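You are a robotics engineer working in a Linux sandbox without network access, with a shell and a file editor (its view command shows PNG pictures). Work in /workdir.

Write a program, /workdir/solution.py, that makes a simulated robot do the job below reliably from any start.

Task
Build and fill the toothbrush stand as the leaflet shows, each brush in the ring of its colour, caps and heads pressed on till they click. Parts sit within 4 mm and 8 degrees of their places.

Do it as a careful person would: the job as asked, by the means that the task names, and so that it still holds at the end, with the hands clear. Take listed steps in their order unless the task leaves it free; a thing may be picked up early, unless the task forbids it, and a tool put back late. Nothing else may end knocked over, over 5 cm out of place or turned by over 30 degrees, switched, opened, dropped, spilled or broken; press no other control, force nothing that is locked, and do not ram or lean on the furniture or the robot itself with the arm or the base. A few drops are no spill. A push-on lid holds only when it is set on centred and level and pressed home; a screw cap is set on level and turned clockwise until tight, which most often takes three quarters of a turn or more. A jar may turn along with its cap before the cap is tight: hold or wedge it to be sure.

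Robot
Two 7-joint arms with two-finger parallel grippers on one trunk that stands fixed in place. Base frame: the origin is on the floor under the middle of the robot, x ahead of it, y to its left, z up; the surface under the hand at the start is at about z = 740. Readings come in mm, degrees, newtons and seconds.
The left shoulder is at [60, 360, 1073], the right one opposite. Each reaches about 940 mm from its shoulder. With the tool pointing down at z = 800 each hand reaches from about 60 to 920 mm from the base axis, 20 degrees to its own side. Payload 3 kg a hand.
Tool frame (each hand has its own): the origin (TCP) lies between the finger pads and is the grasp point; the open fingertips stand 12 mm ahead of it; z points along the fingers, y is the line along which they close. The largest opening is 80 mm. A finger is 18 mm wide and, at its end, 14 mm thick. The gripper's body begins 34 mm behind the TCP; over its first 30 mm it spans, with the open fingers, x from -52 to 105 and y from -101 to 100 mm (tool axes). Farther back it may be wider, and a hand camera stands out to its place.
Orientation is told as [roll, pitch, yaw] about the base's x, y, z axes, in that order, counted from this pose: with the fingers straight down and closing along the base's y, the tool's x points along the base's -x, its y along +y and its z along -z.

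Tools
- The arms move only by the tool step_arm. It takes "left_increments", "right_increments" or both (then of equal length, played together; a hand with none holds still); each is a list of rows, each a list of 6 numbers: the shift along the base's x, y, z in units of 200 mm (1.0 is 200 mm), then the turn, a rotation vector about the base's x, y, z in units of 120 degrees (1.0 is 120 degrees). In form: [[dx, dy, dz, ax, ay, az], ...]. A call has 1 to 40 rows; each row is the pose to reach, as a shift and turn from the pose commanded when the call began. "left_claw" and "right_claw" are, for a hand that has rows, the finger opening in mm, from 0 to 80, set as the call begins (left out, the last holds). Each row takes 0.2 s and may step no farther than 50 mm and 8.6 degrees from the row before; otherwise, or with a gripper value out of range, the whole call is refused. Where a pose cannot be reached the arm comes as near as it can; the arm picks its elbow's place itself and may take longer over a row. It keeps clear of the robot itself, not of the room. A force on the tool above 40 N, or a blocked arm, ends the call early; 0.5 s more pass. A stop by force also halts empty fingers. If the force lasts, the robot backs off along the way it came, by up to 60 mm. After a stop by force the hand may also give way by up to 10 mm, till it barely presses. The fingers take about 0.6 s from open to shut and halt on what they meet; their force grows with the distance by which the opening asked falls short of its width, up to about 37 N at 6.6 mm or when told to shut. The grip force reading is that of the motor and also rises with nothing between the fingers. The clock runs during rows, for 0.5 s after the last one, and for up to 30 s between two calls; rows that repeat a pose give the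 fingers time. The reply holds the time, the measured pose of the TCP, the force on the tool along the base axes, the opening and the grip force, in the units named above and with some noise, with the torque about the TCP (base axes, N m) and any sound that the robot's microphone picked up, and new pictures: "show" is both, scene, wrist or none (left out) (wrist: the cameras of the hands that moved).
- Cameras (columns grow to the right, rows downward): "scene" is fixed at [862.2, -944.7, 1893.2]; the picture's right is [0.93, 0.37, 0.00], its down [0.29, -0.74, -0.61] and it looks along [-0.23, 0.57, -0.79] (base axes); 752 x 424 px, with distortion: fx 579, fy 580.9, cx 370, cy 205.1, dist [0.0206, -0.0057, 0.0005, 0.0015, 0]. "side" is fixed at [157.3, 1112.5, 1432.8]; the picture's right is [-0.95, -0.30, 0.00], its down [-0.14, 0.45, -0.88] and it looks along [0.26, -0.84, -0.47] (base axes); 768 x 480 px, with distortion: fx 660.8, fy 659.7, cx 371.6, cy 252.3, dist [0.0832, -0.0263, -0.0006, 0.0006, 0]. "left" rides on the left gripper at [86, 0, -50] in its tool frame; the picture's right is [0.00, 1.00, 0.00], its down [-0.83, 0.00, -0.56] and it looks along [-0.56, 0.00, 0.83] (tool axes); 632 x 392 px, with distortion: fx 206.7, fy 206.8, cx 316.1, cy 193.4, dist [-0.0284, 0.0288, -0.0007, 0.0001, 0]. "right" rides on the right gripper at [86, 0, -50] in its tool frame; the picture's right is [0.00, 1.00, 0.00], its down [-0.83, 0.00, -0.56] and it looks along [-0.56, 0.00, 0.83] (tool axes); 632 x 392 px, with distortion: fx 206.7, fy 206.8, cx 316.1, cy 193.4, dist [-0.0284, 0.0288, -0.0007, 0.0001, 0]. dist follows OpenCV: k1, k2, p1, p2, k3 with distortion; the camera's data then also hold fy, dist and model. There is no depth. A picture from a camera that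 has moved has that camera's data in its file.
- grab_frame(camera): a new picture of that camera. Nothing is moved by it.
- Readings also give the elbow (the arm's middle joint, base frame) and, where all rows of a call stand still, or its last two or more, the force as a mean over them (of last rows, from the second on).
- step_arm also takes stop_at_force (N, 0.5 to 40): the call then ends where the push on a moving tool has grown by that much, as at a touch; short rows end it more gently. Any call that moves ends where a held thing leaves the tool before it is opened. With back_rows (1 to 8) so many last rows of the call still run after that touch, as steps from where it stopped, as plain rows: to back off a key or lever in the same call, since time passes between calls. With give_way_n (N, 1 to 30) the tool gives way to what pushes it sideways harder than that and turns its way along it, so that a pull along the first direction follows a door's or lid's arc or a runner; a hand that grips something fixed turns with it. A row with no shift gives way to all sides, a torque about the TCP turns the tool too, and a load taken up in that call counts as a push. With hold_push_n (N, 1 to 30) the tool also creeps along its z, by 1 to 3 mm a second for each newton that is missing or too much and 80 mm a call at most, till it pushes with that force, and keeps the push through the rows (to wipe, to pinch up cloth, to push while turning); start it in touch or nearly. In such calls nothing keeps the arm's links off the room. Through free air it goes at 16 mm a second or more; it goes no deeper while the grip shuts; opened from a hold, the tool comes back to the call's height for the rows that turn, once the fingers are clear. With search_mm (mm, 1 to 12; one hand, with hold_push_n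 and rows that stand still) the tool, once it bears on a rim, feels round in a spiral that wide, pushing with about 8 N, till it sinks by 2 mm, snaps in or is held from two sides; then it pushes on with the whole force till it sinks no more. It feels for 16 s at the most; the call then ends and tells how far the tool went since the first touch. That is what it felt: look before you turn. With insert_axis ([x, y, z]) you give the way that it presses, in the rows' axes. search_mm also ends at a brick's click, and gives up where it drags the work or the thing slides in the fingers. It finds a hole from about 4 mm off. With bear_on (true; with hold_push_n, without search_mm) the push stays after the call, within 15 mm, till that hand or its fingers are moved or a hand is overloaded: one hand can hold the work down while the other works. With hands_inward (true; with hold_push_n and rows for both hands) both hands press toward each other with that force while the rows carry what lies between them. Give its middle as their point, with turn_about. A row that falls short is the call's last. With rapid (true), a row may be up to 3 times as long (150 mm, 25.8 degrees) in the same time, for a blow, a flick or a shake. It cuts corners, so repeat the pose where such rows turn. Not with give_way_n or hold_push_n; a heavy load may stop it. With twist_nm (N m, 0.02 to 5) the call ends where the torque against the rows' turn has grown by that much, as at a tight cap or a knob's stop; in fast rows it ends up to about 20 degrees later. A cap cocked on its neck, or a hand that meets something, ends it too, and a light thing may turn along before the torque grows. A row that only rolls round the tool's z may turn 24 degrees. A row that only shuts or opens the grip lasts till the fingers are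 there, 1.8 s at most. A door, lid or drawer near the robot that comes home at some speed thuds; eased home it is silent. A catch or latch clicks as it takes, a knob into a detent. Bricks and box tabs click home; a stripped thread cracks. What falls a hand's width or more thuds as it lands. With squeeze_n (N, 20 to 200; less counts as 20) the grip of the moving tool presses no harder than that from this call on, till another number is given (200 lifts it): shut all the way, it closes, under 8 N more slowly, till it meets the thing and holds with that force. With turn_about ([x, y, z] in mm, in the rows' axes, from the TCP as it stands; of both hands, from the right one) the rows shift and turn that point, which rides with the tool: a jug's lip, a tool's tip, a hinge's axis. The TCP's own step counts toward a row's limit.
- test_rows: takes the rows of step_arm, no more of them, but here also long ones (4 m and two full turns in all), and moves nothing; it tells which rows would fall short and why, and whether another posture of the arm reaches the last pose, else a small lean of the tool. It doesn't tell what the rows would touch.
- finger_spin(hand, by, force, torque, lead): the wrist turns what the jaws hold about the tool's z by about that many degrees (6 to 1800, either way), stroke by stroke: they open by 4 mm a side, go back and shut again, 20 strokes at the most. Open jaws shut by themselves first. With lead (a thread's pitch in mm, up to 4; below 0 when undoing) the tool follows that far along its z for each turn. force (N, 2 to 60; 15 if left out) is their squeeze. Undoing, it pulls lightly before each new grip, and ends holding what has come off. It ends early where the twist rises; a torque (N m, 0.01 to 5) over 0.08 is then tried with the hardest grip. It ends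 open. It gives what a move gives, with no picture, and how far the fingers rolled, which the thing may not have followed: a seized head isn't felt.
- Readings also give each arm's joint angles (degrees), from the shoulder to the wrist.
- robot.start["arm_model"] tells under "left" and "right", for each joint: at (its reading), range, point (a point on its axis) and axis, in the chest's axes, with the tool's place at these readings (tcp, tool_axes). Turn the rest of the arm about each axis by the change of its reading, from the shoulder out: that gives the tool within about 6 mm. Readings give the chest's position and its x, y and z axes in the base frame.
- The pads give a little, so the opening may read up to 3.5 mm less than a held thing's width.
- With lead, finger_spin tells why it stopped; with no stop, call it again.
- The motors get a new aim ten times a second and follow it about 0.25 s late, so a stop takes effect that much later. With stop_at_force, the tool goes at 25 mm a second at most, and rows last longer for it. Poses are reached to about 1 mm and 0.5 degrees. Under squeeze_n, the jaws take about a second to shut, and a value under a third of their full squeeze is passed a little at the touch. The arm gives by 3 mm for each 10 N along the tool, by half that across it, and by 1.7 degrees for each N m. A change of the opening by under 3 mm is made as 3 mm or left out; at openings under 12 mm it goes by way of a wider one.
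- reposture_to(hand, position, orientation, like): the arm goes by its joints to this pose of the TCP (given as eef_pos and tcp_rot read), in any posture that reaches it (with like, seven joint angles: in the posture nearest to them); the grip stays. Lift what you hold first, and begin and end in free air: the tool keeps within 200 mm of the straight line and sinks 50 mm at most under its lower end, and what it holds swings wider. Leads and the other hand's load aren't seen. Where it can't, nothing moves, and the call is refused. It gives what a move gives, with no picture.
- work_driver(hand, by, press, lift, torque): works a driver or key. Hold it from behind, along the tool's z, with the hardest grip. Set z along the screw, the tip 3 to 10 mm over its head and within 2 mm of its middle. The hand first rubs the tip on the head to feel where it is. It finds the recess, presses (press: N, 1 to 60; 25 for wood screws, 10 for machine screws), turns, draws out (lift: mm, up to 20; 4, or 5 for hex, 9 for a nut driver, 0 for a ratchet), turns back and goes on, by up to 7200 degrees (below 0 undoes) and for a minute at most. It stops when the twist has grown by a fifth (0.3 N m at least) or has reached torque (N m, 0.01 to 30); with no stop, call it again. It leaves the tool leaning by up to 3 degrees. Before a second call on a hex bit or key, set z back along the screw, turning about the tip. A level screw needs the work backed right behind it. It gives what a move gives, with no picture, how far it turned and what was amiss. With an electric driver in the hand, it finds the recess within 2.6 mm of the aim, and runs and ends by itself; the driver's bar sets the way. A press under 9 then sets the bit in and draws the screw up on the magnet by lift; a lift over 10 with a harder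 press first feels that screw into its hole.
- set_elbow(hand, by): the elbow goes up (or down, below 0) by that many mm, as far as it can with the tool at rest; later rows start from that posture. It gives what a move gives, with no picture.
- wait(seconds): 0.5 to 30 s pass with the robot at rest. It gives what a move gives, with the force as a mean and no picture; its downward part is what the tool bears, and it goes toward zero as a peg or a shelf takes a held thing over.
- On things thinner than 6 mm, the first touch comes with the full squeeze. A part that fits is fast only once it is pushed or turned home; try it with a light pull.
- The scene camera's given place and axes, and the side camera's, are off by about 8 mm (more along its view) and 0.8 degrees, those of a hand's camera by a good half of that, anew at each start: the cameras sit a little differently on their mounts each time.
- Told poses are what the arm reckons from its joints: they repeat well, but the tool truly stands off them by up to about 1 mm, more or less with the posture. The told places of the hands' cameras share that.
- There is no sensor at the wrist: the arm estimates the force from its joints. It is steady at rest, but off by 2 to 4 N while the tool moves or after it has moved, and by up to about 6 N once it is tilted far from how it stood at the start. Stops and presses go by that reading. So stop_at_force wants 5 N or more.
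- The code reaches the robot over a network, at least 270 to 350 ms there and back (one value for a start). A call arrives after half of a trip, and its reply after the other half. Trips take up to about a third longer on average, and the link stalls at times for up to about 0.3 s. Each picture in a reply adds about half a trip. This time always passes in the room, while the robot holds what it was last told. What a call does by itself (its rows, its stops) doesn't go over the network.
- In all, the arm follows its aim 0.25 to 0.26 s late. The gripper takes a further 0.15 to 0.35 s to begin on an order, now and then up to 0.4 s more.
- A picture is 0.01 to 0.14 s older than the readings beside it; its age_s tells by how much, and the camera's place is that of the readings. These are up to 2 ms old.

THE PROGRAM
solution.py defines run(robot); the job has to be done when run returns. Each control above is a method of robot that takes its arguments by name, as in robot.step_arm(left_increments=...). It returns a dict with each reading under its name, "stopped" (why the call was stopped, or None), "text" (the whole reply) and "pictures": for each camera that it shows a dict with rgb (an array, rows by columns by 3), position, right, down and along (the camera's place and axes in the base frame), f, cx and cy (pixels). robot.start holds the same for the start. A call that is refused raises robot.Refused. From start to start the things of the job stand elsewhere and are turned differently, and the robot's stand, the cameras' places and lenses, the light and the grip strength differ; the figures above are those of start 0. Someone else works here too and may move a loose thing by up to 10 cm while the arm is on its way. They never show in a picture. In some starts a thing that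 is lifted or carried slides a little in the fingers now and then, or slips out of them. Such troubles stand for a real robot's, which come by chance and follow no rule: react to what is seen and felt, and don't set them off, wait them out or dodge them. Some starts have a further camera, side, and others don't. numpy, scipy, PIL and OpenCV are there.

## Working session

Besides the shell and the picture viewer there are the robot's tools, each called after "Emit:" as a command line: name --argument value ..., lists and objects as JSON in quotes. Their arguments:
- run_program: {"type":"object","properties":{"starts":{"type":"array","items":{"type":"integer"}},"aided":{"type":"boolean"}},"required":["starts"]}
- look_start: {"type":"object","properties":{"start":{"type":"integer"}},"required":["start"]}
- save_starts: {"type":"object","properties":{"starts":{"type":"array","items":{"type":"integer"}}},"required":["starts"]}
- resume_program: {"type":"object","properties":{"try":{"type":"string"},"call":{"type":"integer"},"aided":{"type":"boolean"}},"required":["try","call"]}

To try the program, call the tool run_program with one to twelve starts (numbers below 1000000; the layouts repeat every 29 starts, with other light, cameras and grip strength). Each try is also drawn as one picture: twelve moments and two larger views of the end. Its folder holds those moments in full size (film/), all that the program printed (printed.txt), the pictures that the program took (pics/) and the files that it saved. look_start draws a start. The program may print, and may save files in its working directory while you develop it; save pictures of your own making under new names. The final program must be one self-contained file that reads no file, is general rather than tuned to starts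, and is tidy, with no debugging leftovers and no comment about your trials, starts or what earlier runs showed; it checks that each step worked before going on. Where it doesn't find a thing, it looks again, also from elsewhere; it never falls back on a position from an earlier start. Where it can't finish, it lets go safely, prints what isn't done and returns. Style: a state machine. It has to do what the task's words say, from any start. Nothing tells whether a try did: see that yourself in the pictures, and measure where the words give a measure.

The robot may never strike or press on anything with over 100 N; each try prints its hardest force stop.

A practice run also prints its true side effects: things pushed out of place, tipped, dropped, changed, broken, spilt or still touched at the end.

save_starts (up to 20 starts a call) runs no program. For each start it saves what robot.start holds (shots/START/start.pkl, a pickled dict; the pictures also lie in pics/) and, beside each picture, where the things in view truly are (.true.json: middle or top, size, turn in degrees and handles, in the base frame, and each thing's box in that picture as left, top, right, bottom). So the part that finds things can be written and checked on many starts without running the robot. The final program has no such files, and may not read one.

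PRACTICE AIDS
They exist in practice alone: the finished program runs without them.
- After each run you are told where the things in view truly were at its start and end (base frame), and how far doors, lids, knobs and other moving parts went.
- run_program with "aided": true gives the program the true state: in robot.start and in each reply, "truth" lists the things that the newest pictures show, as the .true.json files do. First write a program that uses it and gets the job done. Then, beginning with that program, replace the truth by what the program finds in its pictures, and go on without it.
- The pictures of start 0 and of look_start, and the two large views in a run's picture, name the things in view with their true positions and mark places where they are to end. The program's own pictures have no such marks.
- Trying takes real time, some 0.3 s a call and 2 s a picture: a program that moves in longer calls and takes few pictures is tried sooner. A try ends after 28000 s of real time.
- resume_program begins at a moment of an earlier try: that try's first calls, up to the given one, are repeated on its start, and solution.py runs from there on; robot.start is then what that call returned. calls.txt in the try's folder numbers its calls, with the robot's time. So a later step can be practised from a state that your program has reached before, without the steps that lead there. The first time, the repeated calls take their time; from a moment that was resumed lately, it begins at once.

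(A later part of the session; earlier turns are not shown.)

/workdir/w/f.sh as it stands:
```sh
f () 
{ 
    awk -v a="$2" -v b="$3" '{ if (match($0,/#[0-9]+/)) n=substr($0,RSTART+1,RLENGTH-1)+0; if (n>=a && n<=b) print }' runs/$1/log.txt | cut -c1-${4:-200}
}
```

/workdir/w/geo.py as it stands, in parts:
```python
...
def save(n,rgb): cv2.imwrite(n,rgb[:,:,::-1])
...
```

```bash
cd /workdir; python3 -c "
from PIL import Image
a=Image.open('runs/028_start413/film.png'); print(a.size)
a.crop((0,600,640,1000)).resize((1280,800),Image.LANCZOS).save('w/a.png')"; . w/f.sh; f 028_start413 128 137 220
```

```text
(1280, 1000)
== approach #132 ('cap', 'white', -122) cap left cost 6.4 spin -10 end [791.9  34.4 816. ] tilt 14>14
   #133 t349 l n22 [763.2  76.5 867.9] h43/29 e[  79.4 -258.1   31.3] 110.0 F[0.2, 0.0, -0.2] w40.3 q3:14    
== back_off #133 ('cap', 'white', -122) 
   #134 t350 l n1 [753.6  80.9 906.9] h43/29 e[-0.3  0.7 -1. ] 0.1 F[0.2, -1.8, 0.8] w40.3 q3:14    
== next_step #134 ('cap', 'white', -122) 
== plan #134 ('cap', 'white', -122) 
   cannot follow left [791.9  34.4 833.2] 180 left hand would fall short: row 1, 2, 3, 4 (row 1: the arm is stretched; short by 11.0 mm and 42.0 degrees; another posture of the arm reaches the last pose)
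   cannot follow left [791.9  34.4 833.2] 170 left hand would fall short: row 1, 2, 3, 4 (row 1: the arm is stretched; short by 11.0 mm and 42.0 degrees; another posture of the arm reaches the last pose)
   cannot follow left [791.9  34.4 833.2] 160 left hand would fall short: row 1, 2, 3, 4 (row 1: the arm is stretched; short by 11.0 mm and 42.0 degrees; another posture of the arm reaches the last pose)
```

View /workdir/w/a.png

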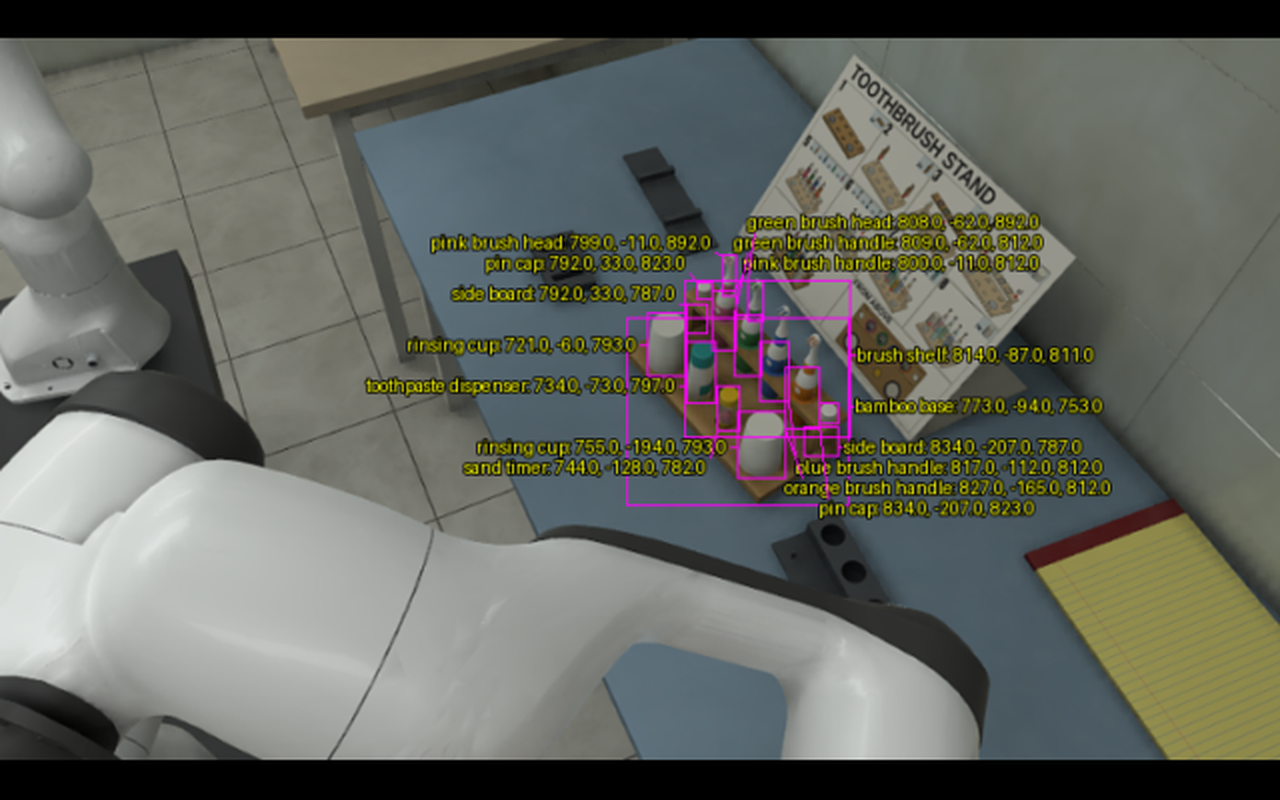

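Emit:
run_program --starts '[402,404,407,408,410,411,414,416,417]'

```text
start 402: the program ran to its end; ended at 907 s after 329 calls; force stops 0; side effects: none; picture: runs/029_start402/film.png
truly, at the start (base frame, mm): bamboo base middle [612.0, -35.0, 753.0], turned 168.0 degrees; side board middle [566.0, 373.0, 784.0], turned -96.0 degrees; rinsing cup middle [519.0, 551.0, 775.0], turned -161.0 degrees; side board middle [559.0, 314.0, 784.0], turned -96.0 degrees; rinsing cup middle [486.0, 127.0, 775.0], turned -133.0 degrees; brush shelf middle [711.0, 324.0, 762.0], turned -95.0 degrees; pink brush handle middle [770.0, -281.0, 810.0], turned -80.0 degrees; green brush handle middle [753.0, -182.0, 810.0], turned -80.0 degrees; blue brush handle middle [778.0, -330.0, 810.0], turned -80.0 degrees; orange brush handle middle [761.0, -232.0, 810.0], turned -80.0 degrees; toothpaste dispenser middle [496.0, -367.0, 789.0], turned -68.0 degrees; sand timer middle [525.0, -207.0, 774.0], turned 10.0 degrees; pin cap middle [796.0, 396.0, 747.0], turned -36.0 degrees; pin cap middle [443.0, 444.0, 747.0], turned -8.0 degrees; pink brush head middle [712.0, -240.0, 778.0], turned -80.0 degrees; green brush head middle [728.0, -339.0, 778.0], turned -80.0 degrees
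truly, at the end (base frame, mm): bamboo base middle [612.0, -35.0, 753.0], turned 168.0 degrees; side board middle [484.0, -50.0, 787.0], turned -12.0 degrees; rinsing cup middle [713.0, -19.0, 793.0], turned -162.0 degrees; side board middle [723.0, -99.0, 787.0], turned 168.0 degrees; rinsing cup middle [525.0, 19.0, 793.0], turned -76.0 degrees; brush shelf middle [603.0, -74.0, 811.0], turned 168.0 degrees; pink brush handle middle [680.0, -90.0, 812.0], turned 169.0 degrees; green brush handle middle [629.0, -79.0, 812.0], turned 169.0 degrees; blue brush handle middle [578.0, -68.0, 812.0], turned 169.0 degrees; orange brush handle middle [527.0, -58.0, 812.0], turned 169.0 degrees; toothpaste dispenser middle [646.0, -5.0, 797.0], turned -71.0 degrees; sand timer middle [591.0, 6.0, 782.0], turned -2.0 degrees; pin cap middle [723.0, -99.0, 823.0], turned -89.0 degrees; pin cap middle [484.0, -50.0, 823.0], turned -11.0 degrees; pink brush head middle [680.0, -89.0, 892.0], turned 169.0 degrees; green brush head middle [630.0, -78.0, 892.0], turned 168.0 degrees
The stand is built and filled.
| placed 17 calls 329 cpu 118

start 404: the program ran to its end; ended at 976 s after 375 calls; force stops 0; side effects: none; picture: runs/029_start404/film.png
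truly, at the start (base frame, mm): bamboo base middle [598.0, -37.0, 753.0], turned -67.0 degrees; side board middle [693.0, 258.0, 784.0], turned -120.0 degrees; rinsing cup middle [790.0, 32.0, 775.0], turned -162.0 degrees; side board middle [663.0, 206.0, 784.0], turned -120.0 degrees; rinsing cup middle [564.0, 438.0, 775.0], turned -115.0 degrees; brush shelf middle [826.0, 251.0, 762.0], turned -94.0 degrees; pink brush handle middle [700.0, -436.0, 810.0], turned -107.0 degrees; green brush handle middle [729.0, -340.0, 810.0], turned -107.0 degrees; blue brush handle middle [685.0, -484.0, 810.0], turned -107.0 degrees; orange brush handle middle [714.0, -388.0, 810.0], turned -107.0 degrees; toothpaste dispenser middle [496.0, -320.0, 789.0], turned -137.0 degrees; sand timer middle [564.0, -246.0, 774.0], turned 53.0 degrees; pin cap middle [591.0, 354.0, 747.0], turned 97.0 degrees; pin cap middle [634.0, 403.0, 747.0], turned -124.0 degrees; pink brush head middle [666.0, -373.0, 778.0], turned -107.0 degrees; green brush head middle [637.0, -469.0, 778.0], turned -107.0 degrees
truly, at the end (base frame, mm): bamboo base middle [598.0, -37.0, 753.0], turned -67.0 degrees; side board middle [588.0, 91.0, 787.0], turned -67.0 degrees; rinsing cup middle [603.0, -139.0, 793.0], turned -127.0 degrees; side board middle [683.0, -133.0, 787.0], turned -67.0 degrees; rinsing cup middle [528.0, 37.0, 793.0], turned -115.0 degrees; brush shelf middle [636.0, -20.0, 811.0], turned -67.0 degrees; pink brush handle middle [605.0, 51.0, 812.0], turned -66.0 degrees; green brush handle middle [625.0, 4.0, 812.0], turned -67.0 degrees; blue brush handle middle [646.0, -44.0, 812.0], turned -67.0 degrees; orange brush handle middle [666.0, -92.0, 812.0], turned -67.0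 degrees; toothpaste dispenser middle [554.0, -26.0, 797.0], turned -138.0 degrees; sand timer middle [577.0, -76.0, 782.0], turned -22.0 degrees; pin cap middle [588.0, 91.0, 823.0], turned 98.0 degrees; pin cap middle [683.0, -133.0, 823.0], turned 127.0 degrees; pink brush head middle [604.0, 51.0, 892.0], turned -67.0 degrees; green brush head middle [624.0, 3.0, 892.0], turned -66.0 degrees
shift #144 handle; plan #155 handle ; shift #232 head; slipped #305 dispenser ; find #307 dispenser dispenser [ ; plan #319 dispenser ; The stand is built and filled.
| placed 17 calls 375 cpu 126

start 407: the program ran to its end; ended at 988 s after 369 calls; force stops 0; side effects: none; picture: runs/029_start407/film.png
truly, at the start (base frame, mm): bamboo base middle [608.0, -175.0, 753.0], turned 180.0 degrees; side board middle [582.0, 115.0, 784.0], turned -82.0 degrees; rinsing cup middle [510.0, 321.0, 775.0], turned -81.0 degrees; side board middle [591.0, 56.0, 784.0], turned -82.0 degrees; rinsing cup middle [394.0, 5.0, 775.0], turned -159.0 degrees; brush shelf middle [690.0, 252.0, 762.0], turned -94.0 degrees; pink brush handle middle [678.0, -477.0, 810.0], turned -117.0 degrees; green brush handle middle [724.0, -388.0, 810.0], turned -117.0 degrees; blue brush handle middle [655.0, -521.0, 810.0], turned -117.0 degrees; orange brush handle middle [701.0, -433.0, 810.0], turned -117.0 degrees; toothpaste dispenser middle [456.0, -512.0, 789.0], turned 113.0 degrees; sand timer middle [545.0, -428.0, 774.0], turned 98.0 degrees; pin cap middle [618.0, -4.0, 747.0], turned 105.0 degrees; pin cap middle [721.0, 48.0, 747.0], turned 156.0 degrees; pink brush head middle [657.0, -409.0, 778.0], turned -117.0 degrees; green brush head middle [611.0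, -498.0, 778.0], turned -117.0 degrees
truly, at the end (base frame, mm): bamboo base middle [608.0, -175.0, 753.0], turned 180.0 degrees; side board middle [486.0, -214.0, 787.0], turned 0.0 degrees; rinsing cup middle [513.0, -139.0, 793.0], turned -14.0 degrees; side board middle [731.0, -216.0, 787.0], turned 180.0 degrees; rinsing cup middle [705.0, -139.0, 793.0], turned -157.0 degrees; brush shelf middle [608.0, -215.0, 811.0], turned 180.0 degrees; pink brush handle middle [686.0, -216.0, 812.0], turned -180.0 degrees; green brush handle middle [634.0, -214.0, 812.0], turned 179.0 degrees; blue brush handle middle [582.0, -215.0, 812.0], turned -179.0 degrees; orange brush handle middle [530.0, -215.0, 812.0], turned 180.0 degrees; toothpaste dispenser middle [636.0, -140.0, 797.0], turned 111.0 degrees; sand timer middle [581.0, -138.0, 782.0], turned 144.0 degrees; pin cap middle [731.0, -216.0, 823.0], turned 103.0 degrees; pin cap middle [486.0, -214.0, 823.0], turned 156.0 degrees; pink brush head middle [686.0, -215.0, 892.0], turned 179.0 degrees; green brush head middle [634.0, -213.0, 892.0], turned 179.0 degrees
slipped #165 handle ; find #167 handle blue handle ; plan #182 handle ; shift #193 handle; shift #351 cup; The stand is built and filled.
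| placed 17 calls 369 cpu 125

start 408: the program ran to its end; ended at 899 s after 335 calls; force stops 0; side effects: none; picture: runs/029_start408/film.png
truly, at the start (base frame, mm): bamboo base middle [446.0, -136.0, 753.0], turned -103.0 degrees; side board middle [542.0, 229.0, 784.0], turned -94.0 degrees; rinsing cup middle [791.0, 118.0, 775.0], turned 39.0 degrees; side board middle [538.0, 169.0, 784.0], turned -94.0 degrees; rinsing cup middle [531.0, 352.0, 775.0], turned 38.0 degrees; brush shelf middle [666.0, 204.0, 762.0], turned -89.0 degrees; pink brush handle middle [584.0, -446.0, 810.0], turned -85.0 degrees; green brush handle middle [575.0, -346.0, 810.0], turned -85.0 degrees; blue brush handle middle [589.0, -495.0, 810.0], turned -85.0 degrees; orange brush handle middle [580.0, -396.0, 810.0], turned -85.0 degrees; toothpaste dispenser middle [469.0, -537.0, 789.0], turned 107.0 degrees; sand timer middle [405.0, -389.0, 774.0], turned -19.0 degrees; pin cap middle [682.0, -86.0, 747.0], turned 144.0 degrees; pin cap middle [403.0, 333.0, 747.0], turned 172.0 degrees; pink brush head middle [530.0, -400.0, 778.0], turned -85.0 degrees; green brush head middle [539.0, -500.0, 778.0], turned -85.0 degrees
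truly, at the end (base frame, mm): bamboo base middle [446.0, -136.0, 753.0], turned -103.0 degrees; side board middle [459.0, -264.0, 787.0], turned -103.0 degrees; rinsing cup middle [433.0, -34.0, 793.0], turned 35.0 degrees; side board middle [513.0, -25.0, 787.0], turned -103.0 degrees; rinsing cup middle [390.0, -221.0, 793.0], turned 169.0 degrees; brush shelf middle [486.0, -144.0, 811.0], turned -103.0 degrees; pink brush handle middle [502.0, -69.0, 812.0], turned -103.0 degrees; green brush handle middle [491.0, -119.0, 812.0], turned -102.0 degrees; blue brush handle middle [480.0, -170.0, 812.0], turned -103.0 degrees; orange brush handle middle [468.0, -220.0, 812.0], turned -103.0 degrees; toothpaste dispenser middle [418.0, -100.0, 797.0], turned 103.0 degrees; sand timer middle [405.0, -155.0, 782.0], turned 17.0 degrees; pin cap middle [513.0, -25.0, 823.0], turned 142.0 degrees; pin cap middle [459.0, -264.0, 823.0], turned -171.0 degrees; pink brush head middle [501.0, -68.0, 892.0], turned -102.0 degrees; green brush head middle [489.0, -119.0, 892.0], turned -103.0 degrees
The stand is built and filled.
| placed 17 calls 335 cpu 113

start 410: the program ran to its end; ended at 894 s after 334 calls; force stops 0; side effects: none; picture: runs/029_start410/film.png
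truly, at the start (base frame, mm): bamboo base middle [556.0, -119.0, 753.0], turned -176.0 degrees; side board middle [527.0, 211.0, 784.0], turned -114.0 degrees; rinsing cup middle [491.0, 61.0, 775.0], turned 73.0 degrees; side board middle [502.0, 156.0, 784.0], turned -114.0 degrees; rinsing cup middle [524.0, 373.0, 775.0], turned -44.0 degrees; brush shelf middle [628.0, 178.0, 762.0], turned -88.0 degrees; pink brush handle middle [605.0, -371.0, 810.0], turned -100.0 degrees; green brush handle middle [622.0, -272.0, 810.0], turned -100.0 degrees; blue brush handle middle [597.0, -420.0, 810.0], turned -100.0 degrees; orange brush handle middle [614.0, -321.0, 810.0], turned -100.0 degrees; toothpaste dispenser middle [366.0, -152.0, 789.0], turned 56.0 degrees; sand timer middle [682.0, -404.0, 774.0], turned 4.0 degrees; pin cap middle [387.0, 137.0, 747.0], turned -67.0 degrees; pin cap middle [407.0, 273.0, 747.0], turned -173.0 degrees; pink brush head middle [564.0, -313.0, 778.0], turned -100.0 degrees; green brush head middle [547.0, -411.0, 778.0], turned -100.0 degrees
truly, at the end (base frame, mm): bamboo base middle [556.0, -119.0, 753.0], turned -176.0 degrees; side board middle [437.0, -167.0, 787.0], turned 4.0 degrees; rinsing cup middle [458.0, -91.0, 793.0], turned 139.0 degrees; side board middle [681.0, -150.0, 787.0], turned -176.0 degrees; rinsing cup middle [650.0, -76.0, 793.0], turned -46.0 degrees; brush shelf middle [559.0, -159.0, 811.0], turned -176.0 degrees; pink brush handle middle [637.0, -154.0, 812.0], turned -176.0 degrees; green brush handle middle [585.0, -157.0, 812.0], turned -176.0 degrees; blue brush handle middle [533.0, -160.0, 812.0], turned -176.0 degrees; orange brush handle middle [480.0, -164.0, 812.0], turned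 -175.0 degrees; toothpaste dispenser middle [582.0, -82.0, 797.0], turned 33.0 degrees; sand timer middle [526.0, -84.0, 782.0], turned 7.0 degrees; pin cap middle [681.0, -150.0, 823.0], turned -64.0 degrees; pin cap middle [437.0, -167.0, 823.0], turned -169.0 degrees; pink brush head middle [637.0, -152.0, 892.0], turned -175.0 degrees; green brush head middle [585.0, -156.0, 892.0], turned -176.0 degrees
The stand is built and filled.
| placed 17 calls 334 cpu 117

start 411: the program ran to its end; ended at 921 s after 341 calls; force stops 0; side effects: none; picture: runs/029_start411/film.png
truly, at the start (base frame, mm): bamboo base middle [649.0, 54.0, 753.0], turned 45.0 degrees; side board middle [495.0, 327.0, 784.0], turned -106.0 degrees; rinsing cup middle [442.0, -12.0, 775.0], turned -119.0 degrees; side board middle [479.0, 269.0, 784.0], turned -106.0 degrees; rinsing cup middle [476.0, 447.0, 775.0], turned 35.0 degrees; brush shelf middle [689.0, 385.0, 762.0], turned -98.0 degrees; pink brush handle middle [731.0, -297.0, 810.0], turned -91.0 degrees; green brush handle middle [732.0, -197.0, 810.0], turned -91.0 degrees; blue brush handle middle [731.0, -347.0, 810.0], turned -91.0 degrees; orange brush handle middle [732.0, -247.0, 810.0], turned -91.0 degrees; toothpaste dispenser middle [591.0, -265.0, 789.0], turned -107.0 degrees; sand timer middle [559.0, -322.0, 774.0], turned -25.0 degrees; pin cap middle [762.0, 295.0, 747.0], turned -10.0 degrees; pin cap middle [593.0, 438.0, 747.0], turned 116.0 degrees; pink brush head middle [681.0, -246.0, 778.0], turned -91.0 degrees; green brush head middle [681.0, -346.0, 778.0], turned -91.0 degrees
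truly, at the end (base frame, mm): bamboo base middle [649.0, 54.0, 753.0], turned 45.0 degrees; side board middle [707.0, 168.0, 787.0], turned -135.0 degrees; rinsing cup middle [607.0, -40.0, 793.0], turned -172.0 degrees; side board middle [535.0, -5.0, 787.0], turned -135.0 degrees; rinsing cup middle [743.0, 96.0, 793.0], turned -16.0 degrees; brush shelf middle [622.0, 82.0, 811.0], turned 45.0 degrees; pink brush handle middle [566.0, 27.0, 812.0], turned 46.0 degrees; green brush handle middle [603.0, 63.0, 812.0], turned 45.0 degrees; blue brush handle middle [640.0, 100.0, 812.0], turned 45.0 degrees; orange brush handle middle [676.0, 137.0, 812.0], turned 43.0 degrees; toothpaste dispenser middle [655.0, 9.0, 797.0], turned -104.0 degrees; sand timer middle [694.0, 48.0, 782.0], turned -15.0 degrees; pin cap middle [535.0, -5.0, 823.0], turned -13.0 degrees; pin cap middle [707.0, 168.0, 823.0], turned 112.0 degrees; pink brush head middle [567.0, 26.0, 892.0], turned 45.0 degrees; green brush head middle [604.0, 62.0, 892.0], turned 46.0 degrees
The stand is built and filled.
| placed 17 calls 341 cpu 111

start 414: the program ran to its end; ended at 933 s after 352 calls; force stops 0; side effects: none; picture: runs/029_start414/film.png
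truly, at the start (base frame, mm): bamboo base middle [627.0, -29.0, 753.0], turned -79.0 degrees; side board middle [639.0, 238.0, 784.0], turned -90.0 degrees; rinsing cup middle [620.0, 341.0, 775.0], turned 160.0 degrees; side board middle [639.0, 178.0, 784.0], turned -90.0 degrees; rinsing cup middle [504.0, 389.0, 775.0], turned 153.0 degrees; brush shelf middle [738.0, 311.0, 762.0], turned -88.0 degrees; pink brush handle middle [685.0, -362.0, 810.0], turned -91.0 degrees; green brush handle middle [686.0, -262.0, 810.0], turned -91.0 degrees; blue brush handle middle [685.0, -412.0, 810.0], turned -91.0 degrees; orange brush handle middle [686.0, -312.0, 810.0], turned -91.0 degrees; toothpaste dispenser middle [472.0, -92.0, 789.0], turned -21.0 degrees; sand timer middle [719.0, -559.0, 774.0], turned -91.0 degrees; pin cap middle [500.0, 238.0, 747.0], turned 22.0 degrees; pin cap middle [449.0, 247.0, 747.0], turned 84.0 degrees; pink brush head middle [635.0, -311.0, 778.0], turned -91.0 degrees; green brush head middle [634.0, -411.0, 778.0], turned -91.0 degrees
truly, at the end (base frame, mm): bamboo base middle [627.0, -29.0, 753.0], turned -79.0 degrees; side board middle [690.0, -141.0, 787.0], turned -79.0 degrees; rinsing cup middle [573.0, 59.0, 793.0], turned 158.0 degrees; side board middle [643.0, 99.0, 787.0], turned -79.0 degrees; rinsing cup middle [610.0, -130.0, 793.0], turned -47.0 degrees; brush shelf middle [667.0, -20.0, 811.0], turned -79.0 degrees; pink brush handle middle [652.0, 56.0, 812.0], turned -79.0 degrees; green brush handle middle [662.0, 4.0, 812.0], turned -80.0 degrees; blue brush handle middle [672.0, -46.0, 812.0], turned -79.0 degrees; orange brush handle middle [682.0, -97.0, 812.0], turned -80.0 degrees; toothpaste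 dispenser middle [587.0, -9.0, 797.0], turned -26.0 degrees; sand timer middle [597.0, -63.0, 782.0], turned -90.0 degrees; pin cap middle [643.0, 99.0, 823.0], turned 24.0 degrees; pin cap middle [690.0, -141.0, 823.0], turned 85.0 degrees; pink brush head middle [651.0, 56.0, 892.0], turned -79.0 degrees; green brush head middle [660.0, 4.0, 892.0], turned -80.0 degrees
find #89 cap cap [500.2 2; plan #105 cap ; The stand is built and filled.
| placed 17 calls 352 cpu 119

start 416: the program ran to its end; ended at 906 s after 348 calls; force stops 0; side effects: none; picture: runs/029_start416/film.png
truly, at the start (base frame, mm): bamboo base middle [548.0, -186.0, 753.0], turned -131.0 degrees; side board middle [505.0, 153.0, 784.0], turned -64.0 degrees; rinsing cup middle [395.0, 107.0, 775.0], turned 35.0 degrees; side board middle [531.0, 99.0, 784.0], turned -64.0 degrees; rinsing cup middle [384.0, 198.0, 775.0], turned -147.0 degrees; brush shelf middle [662.0, 148.0, 762.0], turned -86.0 degrees; pink brush handle middle [655.0, -487.0, 810.0], turned -91.0 degrees; green brush handle middle [657.0, -387.0, 810.0], turned -91.0 degrees; blue brush handle middle [654.0, -537.0, 810.0], turned -91.0 degrees; orange brush handle middle [656.0, -437.0, 810.0], turned -91.0 degrees; toothpaste dispenser middle [740.0, -645.0, 789.0], turned 37.0 degrees; sand timer middle [434.0, -444.0, 774.0], turned 134.0 degrees; pin cap middle [416.0, 325.0, 747.0], turned 57.0 degrees; pin cap middle [558.0, 299.0, 747.0], turned -49.0 degrees; pink brush head middle [606.0, -436.0, 778.0], turned -91.0 degrees; green brush head middle [604.0, -536.0, 778.0], turned -91.0 degrees
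truly, at the end (base frame, mm): bamboo base middle [548.0, -186.0, 753.0], turned -131.0 degrees; side board middle [498.0, -304.0, 787.0], turned -131.0 degrees; rinsing cup middle [584.0, -90.0, 793.0], turned 115.0 degrees; side board middle [659.0, -120.0, 787.0], turned -131.0 degrees; rinsing cup middle [457.0, -235.0, 793.0], turned -11.0 degrees; brush shelf middle [579.0, -212.0, 811.0], turned -131.0 degrees; pink brush handle middle [630.0, -153.0, 812.0], turned -134.0 degrees; green brush handle middle [596.0, -193.0, 812.0], turned -131.0 degrees; blue brush handle middle [561.0, -233.0, 812.0], turned -132.0 degrees; orange brush handle middle [527.0, -271.0, 812.0], turned -131.0 degrees; toothpaste dispenser middle [540.0, -142.0, 797.0], turned 36.0 degrees; sand timer middle [504.0, -183.0, 782.0], turned 146.0 degrees; pin cap middle [498.0, -304.0, 823.0], turned -74.0 degrees; pin cap middle [659.0, -120.0, 823.0], turned -160.0 degrees; pink brush head middle [629.0, -152.0, 892.0], turned -131.0 degrees; green brush head middle [595.0, -192.0, 892.0], turned -131.0 degrees
shift #83 shelf; shift #329 cup; The stand is built and filled.
| placed 17 calls 348 cpu 116

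start 417: the program ran to its end; ended at 972 s after 359 calls; force stops 0; side effects: none; picture: runs/029_start417/film.png
truly, at the start (base frame, mm): bamboo base middle [481.0, -24.0, 753.0], turned 28.0 degrees; side board middle [469.0, 220.0, 784.0], turned -106.0 degrees; rinsing cup middle [483.0, 371.0, 775.0], turned -32.0 degrees; side board middle [452.0, 163.0, 784.0], turned -106.0 degrees; rinsing cup middle [340.0, 260.0, 775.0], turned 161.0 degrees; brush shelf middle [603.0, 281.0, 762.0], turned -104.0 degrees; pink brush handle middle [570.0, -295.0, 810.0], turned -84.0 degrees; green brush handle middle [560.0, -196.0, 810.0], turned -84.0 degrees; blue brush handle middle [575.0, -345.0, 810.0], turned -84.0 degrees; orange brush handle middle [565.0, -245.0, 810.0], turned -84.0 degrees; toothpaste dispenser middle [624.0, -483.0, 789.0], turned -34.0 degrees; sand timer middle [638.0, -258.0, 774.0], turned -82.0 degrees; pin cap middle [372.0, 164.0, 747.0], turned -165.0 degrees; pin cap middle [411.0, 288.0, 747.0], turned 95.0 degrees; pink brush head middle [515.0, -251.0, 778.0], turned -84.0 degrees; green brush head middle [525.0, -350.0, 778.0], turned -84.0 degrees
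truly, at the end (base frame, mm): bamboo base middle [481.0, -24.0, 753.0], turned 28.0 degrees; side board middle [354.0, -45.0, 787.0], turned -152.0 degrees; rinsing cup middle [483.0, 371.0, 775.0], turned -32.0 degrees; side board middle [570.0, 68.0, 787.0], turned -152.0 degrees; rinsing cup middle [340.0, 260.0, 775.0], turned 161.0 degrees; brush shelf middle [462.0, 12.0, 811.0], turned 28.0 degrees; pink brush handle middle [393.0, -26.0, 812.0], turned 29.0 degrees; green brush handle middle [439.0, -1.0, 812.0], turned 29.0 degrees; blue brush handle middle [485.0, 24.0, 812.0], turned 28.0 degrees; orange brush handle middle [530.0, 48.0, 812.0], turned 29.0 degrees; toothpaste dispenser middle [624.0, -483.0, 789.0], turned -34.0 degrees; sand timer middle [638.0, -258.0, 774.0], turned -82.0 degrees; pin cap middle [354.0, -45.0, 823.0], turned -164.0 degrees; pin cap middle [570.0, 68.0, 823.0], turned 91.0 degrees; pink brush head middle [393.0, -27.0, 892.0], turned 27.0 degrees; green brush head middle [439.0, -3.0, 892.0], turned 27.0 degrees
shift #46 board; slipped #254 head ; find #256 head orange head ; plan #270 head ; plan #292 head ; slipped #301 head ; find #303 head orange head ; plan #321 head ; back_off #349 head ; find #350 head orange head ; back_off #351 head ; find #352 head orange head ; back_off #353 head ; find #354 head orange head ; back_off #355 head ; find #356 head orange head ; back_off #357 head ; give_up #358 head ; A hand could not be taken back to its place.
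Not done: orange head, timer, dispenser, cup, cup.
| placed 12 calls 359 cpu 178
```

```bash
cd /workdir; . w/f.sh; f 029_start417 250 360 230 | cut -c1-230 | grep -v "^  search" | head -220
```

```text
   #250 t682 r n1 [ 520.8 -299.8  829.4] h-34/7 e[0.2 0.2 0.1] 0.0 F[2.3, -0.1, 0.6] w31.6 q3:6    
   #251 t686 r n14 [ 520.8 -300.5  783.6] h-34/7 e[ 0.2 -0.5  0.2] 0.0 F[0.5, -0.2, 1.9] w31.6 q3:6 {'stop_at_force': 10}   
   #252 t686 r n1 [ 520.8 -300.5  783.7] h-34/7 e[0.  0.  0.1] 0.0 F[0.6, -0.3, 1.8] w31.6 q3:6    LOOK
  fit orange head v1 d(tool)[-0.06, 0.03, 0.11] r[-0. -0. -0.] -> [ 520.6 -300.   745.9] y-84.2 l0.0 q0.85/198 c0.65
  fit orange head v3 d(tool)[-0.05, -0.01, 0.13] r[ 0. -0.  0.] -> [ 520.6 -300.   745.9] y-84.2 l0.0 q0.88/573 c0.47
   #253 t688 r n2 [ 520.8 -300.5  783.7] h-34/7 e[0. 0. 0.] 0.0 F[0.6, -0.2, 1.9] w8.7 q3:6    LOOK
  fit orange head v1 d(tool)[-0.03, -0.19, -0.0] r[-0.  -0.  -0.2] -> [ 520.6 -300.2  745.9] y-84.0 l0.1 q0.76/136 c0.64
== carry #253 ('head', 'orange', 78.0) 
   SLIPPED [ 524.3 -159.2  868.4] 0.0 stopped in row 10 (right hand): the held thing left the tool; the commanded pose is now the measured one
== slipped #254 ('head', 'orange', 78.0) 
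   #255 t693 r n2 [ 523.8 -159.4  928.2] h11/7 e[-0.5 -0.2 -0.2] 0.1 F[1.4, -0.1, -0.9] w31.9 q3:16    
== next_step #256 ('head', 'orange', 78.0) 
== find #256 ('head', 'orange', 78.0) orange head [ 521.3 -162.4  740. ] y-38.8 l0.0
   #258 t699 r n6 [ 506.1 -170.2 1022.4] h20/20 e[0.4 0.1 0.2] 0.2 F[-0.1, -1.0, 0.6] w80.0 q3:17    LOOK
   #260 t704 r n14 [ 531.7 -238.4 1010.3] h100/5 e[ 0.2  0.1 -0.3] 0.3 F[0.8, 0.1, -0.1] w80.0 q3:11    LOOK
   #262 t708 r n14 [ 532.5 -165.5 1022.7] h180/20 e[-0.   0.1  0.5] 0.4 F[-0.7, -1.3, -0.3] w80.0 q3:10    LOOK
  locate orange head 0.61 [ 563.5 -163.8  748.3] y96.2 l94.6
== examine #262 ('head', 'orange', 78.0) orange head [ 563.5 -163.8  748.3] y96.2 l94.6
   #264 t714 r n7 [ 578.5 -116.1  862. ] h180/5 e[-0.2 -0.  -0.3] 0.5 F[1.9, -0.3, 0.5] w80.0 q3:11    LOOK
   #266 t718 r n14 [ 571.9 -164.8  852.6] h100/13 e[0.4 0.1 0.1] 0.5 F[1.2, 0.9, 0.3] w80.0 q3:8    LOOK
   #268 t722 r n15 [ 577.  -110.9  862.6] h20/20 e[-0.3 -0.   0.2] 0.4 F[0.5, 0.0, 1.0] w80.0 q3:-13    LOOK
   #270 t727 r n14 [ 555.6 -102.6  862.5] h-60/5 e[ 0.6 -0.2  0.2] 0.1 F[1.2, -0.4, 0.9] w80.0 q3:-23    LOOK
  locate orange head 0.65 [ 563.3 -163.5  749.7] y87.1 l97.7
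  orient orange head [ 563.1 -163.5  749.6] y-2.5 l96.7 centre [ 559.6 -115.7  748.2] axis [-0.06, 0.99, -0.12] b0.68
== next_step #270 ('head', 'orange', 78.0) 
== plan #270 ('head', 'orange', 78.0) 
== approach #271 ('head', 'orange', 78.0) orange head right cost 5.9 spin None end [ 395.  -355.   747.6] tilt 21>14
   #272 t763 r n23 [ 561.7 -148.   833.1] h94/21 e[-0.4 -0.  -0.6] 0.3 F[-0.8, 1.2, 0.0] w23.5 q3:-11    LOOK
  fit orange head v1 d(tool)[-0.62, 0.02, 0.33] r[ 0.9 -0.1  0.4] -> [ 563.1 -163.   749.1] y-3.7 l96.6 q0.76/219 c0.53
   #273 t765 r n3 [ 562.1 -147.3  781.2] h94/21 e[ 0.1  0.2 -0. ] 0.4 F[-0.3, -2.4, 0.3] w23.5 q3:-11    LOOK
  fit orange head v2 d(tool)[-0.55, 0.06, 0.54] r[ 0.7 -0.3  0.1] -> [ 563.  -162.7  748.4] y-4.3 l96.4 q0.76/430 c0.54
== grasp #273 ('head', 'orange', 78.0) 
   #274 t766 r n1 [ 561.6 -146.7  777.8] h94/21 e[-0.2  0.6  0.6] 0.3 F[-0.6, -1.3, 1.7] w23.5 q3:-11    
   #275 t768 r n7 [ 561.8 -147.9  756.2] h94/21 e[ 0.  -0.6 -0.3] 0.2 F[-1.3, -1.4, 0.7] w23.5 q3:-11 {'stop_at_force': 10}   
   #276 t769 r n1 [ 561.7 -148.   756.1] h94/21 e[-0.1 -0.1 -0.1] 0.1 F[-1.4, -1.2, 0.8] w23.5 q3:-11    LOOK
  fit orange head v1 d(tool)[0.29, 0.65, -0.56] r[0.  0.4 0.9] -> [ 562.3 -162.8  749. ] y-5.5 l96.8 q0.50/204 c0.41
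  fit orange head v3 d(tool)[0.37, -0.33, -0.1] r[ 0.5 -0.1 -0.3] -> [ 562.7 -163.1  749.3] y-5.4 l96.6 q0.68/647 c0.53
   #277 t772 r n2 [ 561.7 -148.   756.1] h94/21 e[0. 0. 0.] 0.0 F[-1.2, -1.3, 0.8] w13.6 q3:-11    LOOK
  fit orange head v1 d(tool)[-0.05, 0.45, -0.01] r[-0.  -0.   0.5] -> [ 562.2 -163.1  749.2] y-6.1 l96.6 q0.55/170 c0.26
== carry #277 ('head', 'orange', 78.0) 
   #278 t778 r n24 [ 410.1 -350.3  815.7] h-69/14 e[ 0.3 -0.3 -0.4] 0.3 F[3.5, -1.1, 0.7] w13.6 q3:-23    
   #279 t780 r n6 [ 395.  -368.7  796.1] h-85/14 e[-0.4  0.5 -0. ] 0.4 F[2.2, 1.0, 1.0] w13.6 q3:-24    LOOK
   #280 t781 r n1 [ 395.2 -369.5  770.8] h-85/14 e[-0.2 -0.3  0.7] 0.2 F[1.6, -0.1, 1.1] w13.6 q3:-21    
== lower #280 ('head', 'orange', 78.0) height 14.7 err(tool) [ -0.3  -0.2 -14.7] heard False
   #281 t785 r n24 [ 395.7 -369.6  756.2] h-85/14 e[ 0.5 -0.1 13.1] 0.1 F[1.7, -0.3, 0.4] w13.6 q3:-19 {'stop_at_force': 8}  17 (right hand): the force on the tool changed by as much as 
== release #281 ('head', 'orange', 78.0) height 0.1 err(tool) [-0.4  0.3 -0.1] heard False
   #282 t787 r n2 [ 395.7 -369.6  756.2] h-85/14 e[0. 0. 0.] 0.0 F[1.7, -0.3, 0.6] w23.8 q3:-19    
== verify #282 ('head', 'orange', 78.0) 
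   #283 t788 r n3 [ 395.6 -369.5  779.7] h-85/14 e[-0.1  0.1 -0.5] 0.0 F[0.7, 0.8, -0.5] w23.8 q3:-22    LOOK
   #284 t790 r n4 [ 395.4 -369.3  824.4] h-85/14 e[-0.3  0.3  0.2] 0.0 F[1.8, 0.6, -0.4] w23.8 q3:-28    LOOK
== examine #284 ('head', 'orange', 78.0) orange head [ 395.  -355.   747.6] y177.5 l90.0
   #286 t793 r n7 [ 390.6 -389.1  869.7] h-60/5 e[-0.  -0.2  0.2] 0.4 F[0.8, 1.1, -1.5] w79.8 q3:-26    LOOK
   #288 t799 r n22 [ 389.6 -451.3  859.3] h80/12 e[-0.3  0.1 -0.5] 0.3 F[1.2, 0.3, -0.7] w79.8 q3:-76    LOOK
   #291 t805 r n14 [ 445.2 -420.2  859.5] h160/12 e[ 0.1 -0.6 -0.3] 0.2 F[0.6, -2.2, 0.5] w79.8 q3:-52    LOOK
  locate orange head 0.67 [ 395.5 -356.   749.3] y172.5 l96.5
  orient orange head [ 395.5 -356.   749.8] y172.6 l96.8 centre [ 399.4 -403.7  748.2] axis [0.06, -0.99, -0.12] b0.65
== next_step #292 ('head', 'orange', 78.0) 
== plan #292 ('head', 'orange', 78.0) 
== approach #294 ('head', 'orange', 78.0) orange head right cost 17.6 spin None end [ 395.  -265.   740.4] tilt 33>61
   #295 t830 r n12 [ 397.3 -382.3  834.5] h94/33 e[0.1 0.4 0.1] 0.3 F[2.8, -0.8, 0.6] w23.8 q3:-48    LOOK
  fit orange head v1 d(tool)[-0.05, -0.03, 0.57] r[ 0.6 -0.5 -0.3] -> [ 395.5 -355.6  749.3] y173.2 l97.3 q0.82/210 c0.43
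   #296 t831 r n3 [ 396.8 -382.1  781.8] h94/33 e[-0.3  0.4 -0.1] 0.3 F[1.6, 1.2, 2.5] w23.8 q3:-44    LOOK
  fit orange head v2 d(tool)[0.57, 0.18, -0.87] r[ 0.8  0.7 -0.5] -> [ 395.4 -356.6  749.7] y174.2 l96.7 q0.85/403 c0.35
== grasp #296 ('head', 'orange', 78.0) 
   #297 t832 r n1 [ 396.6 -384.3  777.7] h94/33 e[-0.2 -0.9 -0.1] 0.1 F[2.3, 0.9, 0.6] w23.8 q3:-43    
   #298 t834 r n6 [ 396.9 -383.4  758. ] h94/33 e[ 0.1 -0.  -0.1] 0.1 F[3.1, 0.6, 2.0] w23.8 q3:-40 {'stop_at_force': 10}   
   #299 t836 r n1 [ 397.4 -383.6  758.3] h94/33 e[ 0.5 -0.2  0.3] 0.0 F[2.9, 0.8, 2.2] w23.8 q3:-40    LOOK
  fit orange head v1 d(tool)[0.38, -0.57, -0.38] r[0.  0.  0.6] -> [ 396.  -357.1  749.9] y173.4 l96.7 q0.78/139 c0.20
  fit orange head v3 d(tool)[-0.32, 0.53, 0.3] r[-0.2  0.  -0.5] -> [ 395.4 -356.7  749.8] y173.9 l96.6 q0.84/545 c0.30
   #300 t838 r n2 [ 397.3 -383.7  758.3] h94/33 e[-0.1 -0.1  0. ] 0.0 F[2.8, 0.8, 2.1] w11.9 q3:-40    LOOK
  fit orange head v1 d(tool)[0.01, -0.79, -0.0] r[-0.  -0.   0.2] -> [ 396.2 -356.7  749.8] y173.7 l96.6 q0.80/81 c0.20
== carry #300 ('head', 'orange', 78.0) 
   SLIPPED [ 399.5 -317.3  803.5] 0.0 stopped in row 17 (right hand): the held thing left the tool; the commanded pose is now the measured one
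== slipped #301 ('head', 'orange', 78.0) 
   #302 t844 r n2 [ 399.2 -316.9  862.9] h5/23 e[-0.3  0.4 -0.6] 0.1 F[1.3, -1.3, 0.1] w24.1 q3:-85    
== next_step #303 ('head', 'orange', 78.0) 
== find #303 ('head', 'orange', 78.0) orange head [ 379.7 -319.8  740. ] y83.3 l0.0
   #306 t852 r n7 [ 370.4 -319.9 1023.2] h-0/20 e[0.4 0.4 1. ] 0.2 F[2.6, 0.2, 0.8] w80.0 q3:-130    LOOK
   #309 t858 r n16 [ 396.5 -392.5 1010.5] h100/5 e[-0.2  0.7 -0.1] 0.4 F[-0.2, 0.9, 1.7] w80.0 q3:-137    LOOK
   #312 t864 r n14 [ 520.2 -320.   979.2] h-180/12 e[ 0.4  0.3 -0. ] 0.2 F[1.4, -0.3, 1.4] w80.0 q3:-130    LOOK
  locate orange head 0.53 [ 268.3 -375.   747.6] y11.5 l96.0
== examine #312 ('head', 'orange', 78.0) orange head [ 268.3 -375.   747.6] y11.5 l96.0
   #315 t874 r n22 [ 342.7 -351.   871.7] h15/17 e[-0.1  0.5  0.1] 0.3 F[2.7, -1.1, 0.8] w80.0 q3:-103    
   #316 t876 r n5 [ 327.  -354.9  862.3] h0/20 e[ 0.4 -0.6  0.4] 0.4 F[2.4, -0.2, -0.4] w80.0 q3:-102    LOOK
   #319 t883 r n22 [ 349.3 -386.2  851.8] h140/12 e[-0.1 -0.  -0.2] 0.3 F[1.4, -0.1, -0.1] w80.0 q3:-128    LOOK
  locate orange head 0.58 [ 268.  -374.4  749.2] y-19.4 l96.6
  orient orange head [ 267.8 -374.3  749.4] y-73.8 l96.2 centre [ 309.9 -351.3  748.3] axis [0.88, 0.46, -0.11] b0.82
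== next_step #321 ('head', 'orange', 78.0) 
== plan #321 ('head', 'orange', 78.0) 
   #323 t894 r n21 [ 531.3 -723.5 1049.8] h-22/1 e[-0.   0.4 -0.7] 0.2 F[-0.3, -0.5, 1.5] w80.0 q3:-130    
   #324 t896 r n3 [ 539.4 -740.2 1060.2] h-30/0 e[-0.6 -0.2  0.2] 0.3 F[0.9, -0.6, -0.9] w80.0 q3:-132    
   #327 t922 r n1 [ 539.4 -740.3 1060.9] h-30/0 e[-0.6 -0.3  0.9] 0.2 F[-1.0, 0.5, 0.3] w80.0 q3:-23    
   cannot follow left [ 386.  -269.7  766.8] -152 left hand would fall short: row 9, 10 (row 9: the arm would meet the other arm; short by 43.0 mm and 46.0 degrees; another posture of the arm reaches the last pose)
   cannot follow left [ 386.8 -269.3  767.4] -152 left hand would fall short: row 9 (row 9: the arm would meet the other arm; short by 40.0 mm and 42.0 degrees; another posture of the arm reaches the last pose)
   cannot follow left [ 326.  -179.7  766.8] -152 left hand would fall short: row 9, 10 (row 9: the arm would meet the other arm; short by 60.0 mm and 46.0 degrees; no clear posture reaches the last pose from here; it does with th
   cannot follow left [ 329.5 -183.6  766.8] -122 left hand would fall short: row 9, 10 (row 9: the arm would meet the other arm; short by 72.0 mm and 53.0 degrees; another posture of the arm reaches the last pose)
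   cannot follow left [ 384.8 -264.6  766.8] 178 left hand would fall short: row 9 (row 9: the arm would meet the other arm; short by 28.0 mm and 34.0 degrees; another posture of the arm reaches the last pose)
   cannot follow left [ 326.8 -179.3  767.4] -152 left hand would fall short: row 9, 10 (row 9: the arm would meet the other arm; short by 57.0 mm and 43.0 degrees; another posture of the arm reaches the last pose)
   cannot follow left [ 330.  -182.8  767.4] -122 left hand would fall short: row 9, 10 (row 9: the arm would meet the other arm; short by 67.0 mm and 47.0 degrees; another posture of the arm reaches the last pose)
== approach #335 ('head', 'orange', 78.0) orange head left cost 18.6 spin None end [ 395.  -265.   740.6] tilt 33>58
   #336 t933 l n22 [ 320.5 -229.4  949.7] h-131/29 e[-1.   0.2  0.6] 0.5 F[2.3, 1.9, 1.1] w23.8 q3:-12    
   #337 t935 l n8 [ 293.2 -362.2  833.7] h-152/33 e[ 1.5 -0.4 -0.3] 0.5 F[2.8, 2.4, 1.8] w23.8 q3:-3    LOOK
  fit orange head v1 d(tool)[-0.7, 0.31, 0.67] r[ 0.7 -1.  -0.2] -> [ 267.1 -375.   749.2] y-73.2 l97.2 q0.78/213 c0.50
   #338 t937 l n3 [ 290.5 -362.6  781.1] h-153/34 e[-0.7  0.  -0.7] 0.2 F[1.7, 1.5, 0.8] w23.8 q3:-4    LOOK
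  fit orange head v2 d(tool)[0.27, -0.03, -0.16] r[ 0.2  0.4 -0.1] -> [ 267.4 -374.8  749.2] y-72.9 l96.8 q0.76/407 c0.46
== grasp #338 ('head', 'orange', 78.0) 
   #339 t938 l n1 [ 291.8 -362.4  777.7] h-153/34 e[0.4 0.1 0.6] 0.1 F[3.1, 3.9, 2.4] w23.8 q3:-4    
   #340 t940 l n6 [ 291.7 -362.4  757.9] h-153/34 e[0.3 0.1 0.3] 0.1 F[2.3, 1.6, 2.7] w23.8 q3:-3 {'stop_at_force': 10}   
   #341 t941 l n1 [ 291.5 -362.3  757.8] h-153/34 e[-0.2  0.1 -0.1] 0.0 F[2.4, 1.4, 2.7] w23.8 q3:-3    LOOK
  fit orange head v1 d(tool)[0.95, 0.47, -1.32] r[ 0.1  0.4 -0.2] -> [ 268.9 -374.5  749.8] y-72.6 l96.4 q0.70/168 c0.18
  fit orange head v3 d(tool)[-0.54, -0.48, 0.47] r[ 1.7 -0.  -0.9] -> [ 268.1 -374.4  749.7] y-70.8 l96.5 q0.75/578 c0.39
   #342 t943 l n2 [ 291.6 -362.3  757.8] h-153/34 e[0.1 0.  0. ] 0.0 F[2.4, 1.5, 2.6] w12.5 q3:-3    LOOK
  fit orange head v1 d(tool)[-0.0, -0.11, -0.0] r[-0.  -0.  -0.5] -> [ 268.  -374.3  749.7] y-70.1 l96.5 q0.70/98 c0.30
== carry #342 ('head', 'orange', 78.0) 
   #343 t948 l n18 [ 386.1 -264.9  806.4] h175/58 e[-0.1 -0.5 -0.5] 0.3 F[1.3, 0.2, 2.5] w12.5 q3:-56    LOOK
   #344 t950 l n1 [ 386.4 -264.6  781.2] h175/58 e[ 0.2 -0.2  0.3] 0.4 F[0.8, 0.2, 0.0] w12.5 q3:-56    
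== lower #344 ('head', 'orange', 78.0) height 14.3 err(tool) [  0.2   0.3 -14.3] heard False
   #345 t954 l n23 [ 386.3 -264.1  766.8] h175/58 e[-0.1  0.5 12.9] 0.1 F[0.8, -1.4, 0.6] w12.2 q3:-55 {'stop_at_force': 8}  15 (left hand): the force on the tool changed by as much as  
== release #345 ('head', 'orange', 78.0) height -0.1 err(tool) [ 0.1 -0.2  0.1] heard False
   #346 t955 l n2 [ 386.3 -264.1  766.8] h175/58 e[0. 0. 0.] 0.1 F[0.8, -1.3, 0.3] w24.4 q3:-55    
== verify #346 ('head', 'orange', 78.0) 
   #347 t957 l n5 [ 386.2 -264.4  826.9] h175/58 e[-0.1 -0.3  0.1] 0.1 F[1.2, -2.9, 0.5] w24.4 q3:-57    LOOK
   #348 t958 l n4 [ 386.1 -264.2  870.6] h175/58 e[-0.2 -0.1 -0.2] 0.0 F[2.3, -0.4, 0.2] w24.4 q3:-59    LOOK
== examine #348 ('head', 'orange', 78.0) orange head [ 395.  -265.   740.6] y-103.8 l5.0
   #349 t960 l n25 [ 386.3 -264.   901.7] h175/58 e[-116.6 -761.6 -127.1] 164.2 F[1.7, -0.3, 0.2] w24.4 q3:-61    
== back_off #349 ('head', 'orange', 78.0) 
   #350 t961 l n1 [ 386.1 -264.1  901.9] h175/58 e[ -0.2  -0.1 -39.8] 0.0 F[2.1, -0.4, 0.7] w24.4 q3:-61    
== next_step #350 ('head', 'orange', 78.0) 
== find #350 ('head', 'orange', 78.0) orange head [ 395.  -265.   740.6] y-103.8 l5.0
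   #351 t963 l n24 [ 386.1 -264.2  901.9] h175/58 e[-116.8 -761.8 -129.6] 164.2 F[2.3, -0.6, 0.6] w24.4 q3:-61    
== back_off #351 ('head', 'orange', 78.0) 
   #352 t964 l n1 [ 386.1 -264.2  901.9] h175/58 e[  0.   0. -40.] 0.0 F[2.2, -0.5, 0.7] w24.4 q3:-61    
== next_step #352 ('head', 'orange', 78.0) 
== find #352 ('head', 'orange', 78.0) orange head [ 395.  -265.   740.6] y-103.8 l5.0
   #353 t965 l n24 [ 386.1 -264.1  901.9] h175/58 e[-116.8 -761.7 -129.6] 164.2 F[2.1, -0.4, 0.9] w24.4 q3:-61    
== back_off #353 ('head', 'orange', 78.0) 
   #354 t966 l n1 [ 386.1 -264.1  901.9] h175/58 e[  0.   0. -40.] 0.0 F[2.1, -0.6, 0.7] w24.4 q3:-61    
== next_step #354 ('head', 'orange', 78.0) 
== find #354 ('head', 'orange', 78.0) orange head [ 395.  -265.   740.6] y-103.8 l5.0
   #355 t967 l n24 [ 386.1 -264.1  901.9] h175/58 e[-116.8 -761.7 -129.6] 164.2 F[2.2, -0.4, 0.8] w24.4 q3:-61    
== back_off #355 ('head', 'orange', 78.0) 
   #356 t968 l n1 [ 386.1 -264.1  901.9] h175/58 e[  0.   0. -40.] 0.0 F[2.3, -0.6, 0.7] w24.4 q3:-61    
== next_step #356 ('head', 'orange', 78.0) 
== find #356 ('head', 'orange', 78.0) orange head [ 395.  -265.   740.6] y-103.8 l5.0
   #357 t970 l n24 [ 386.1 -264.1  901.9] h175/58 e[-116.8 -761.7 -129.6] 164.2 F[2.1, -0.4, 0.6] w24.4 q3:-61    
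== back_off #357 ('head', 'orange', 78.0) 
   #358 t971 l n1 [ 386.1 -264.1  901.9] h175/58 e[  0.   0. -40.] 0.0 F[2.2, -0.4, 0.8] w24.4 q3:-61    
== give_up #358 ('head', 'orange', 78.0) 
== finish #358 ('head', 'orange', 78.0) 
   #359 t972 l n24 [ 386.1 -264.1  901.9] h175/58 e[-116.8 -761.7 -129.6] 164.2 F[2.1, -0.5, 0.8] w24.4 q3:-61    
```

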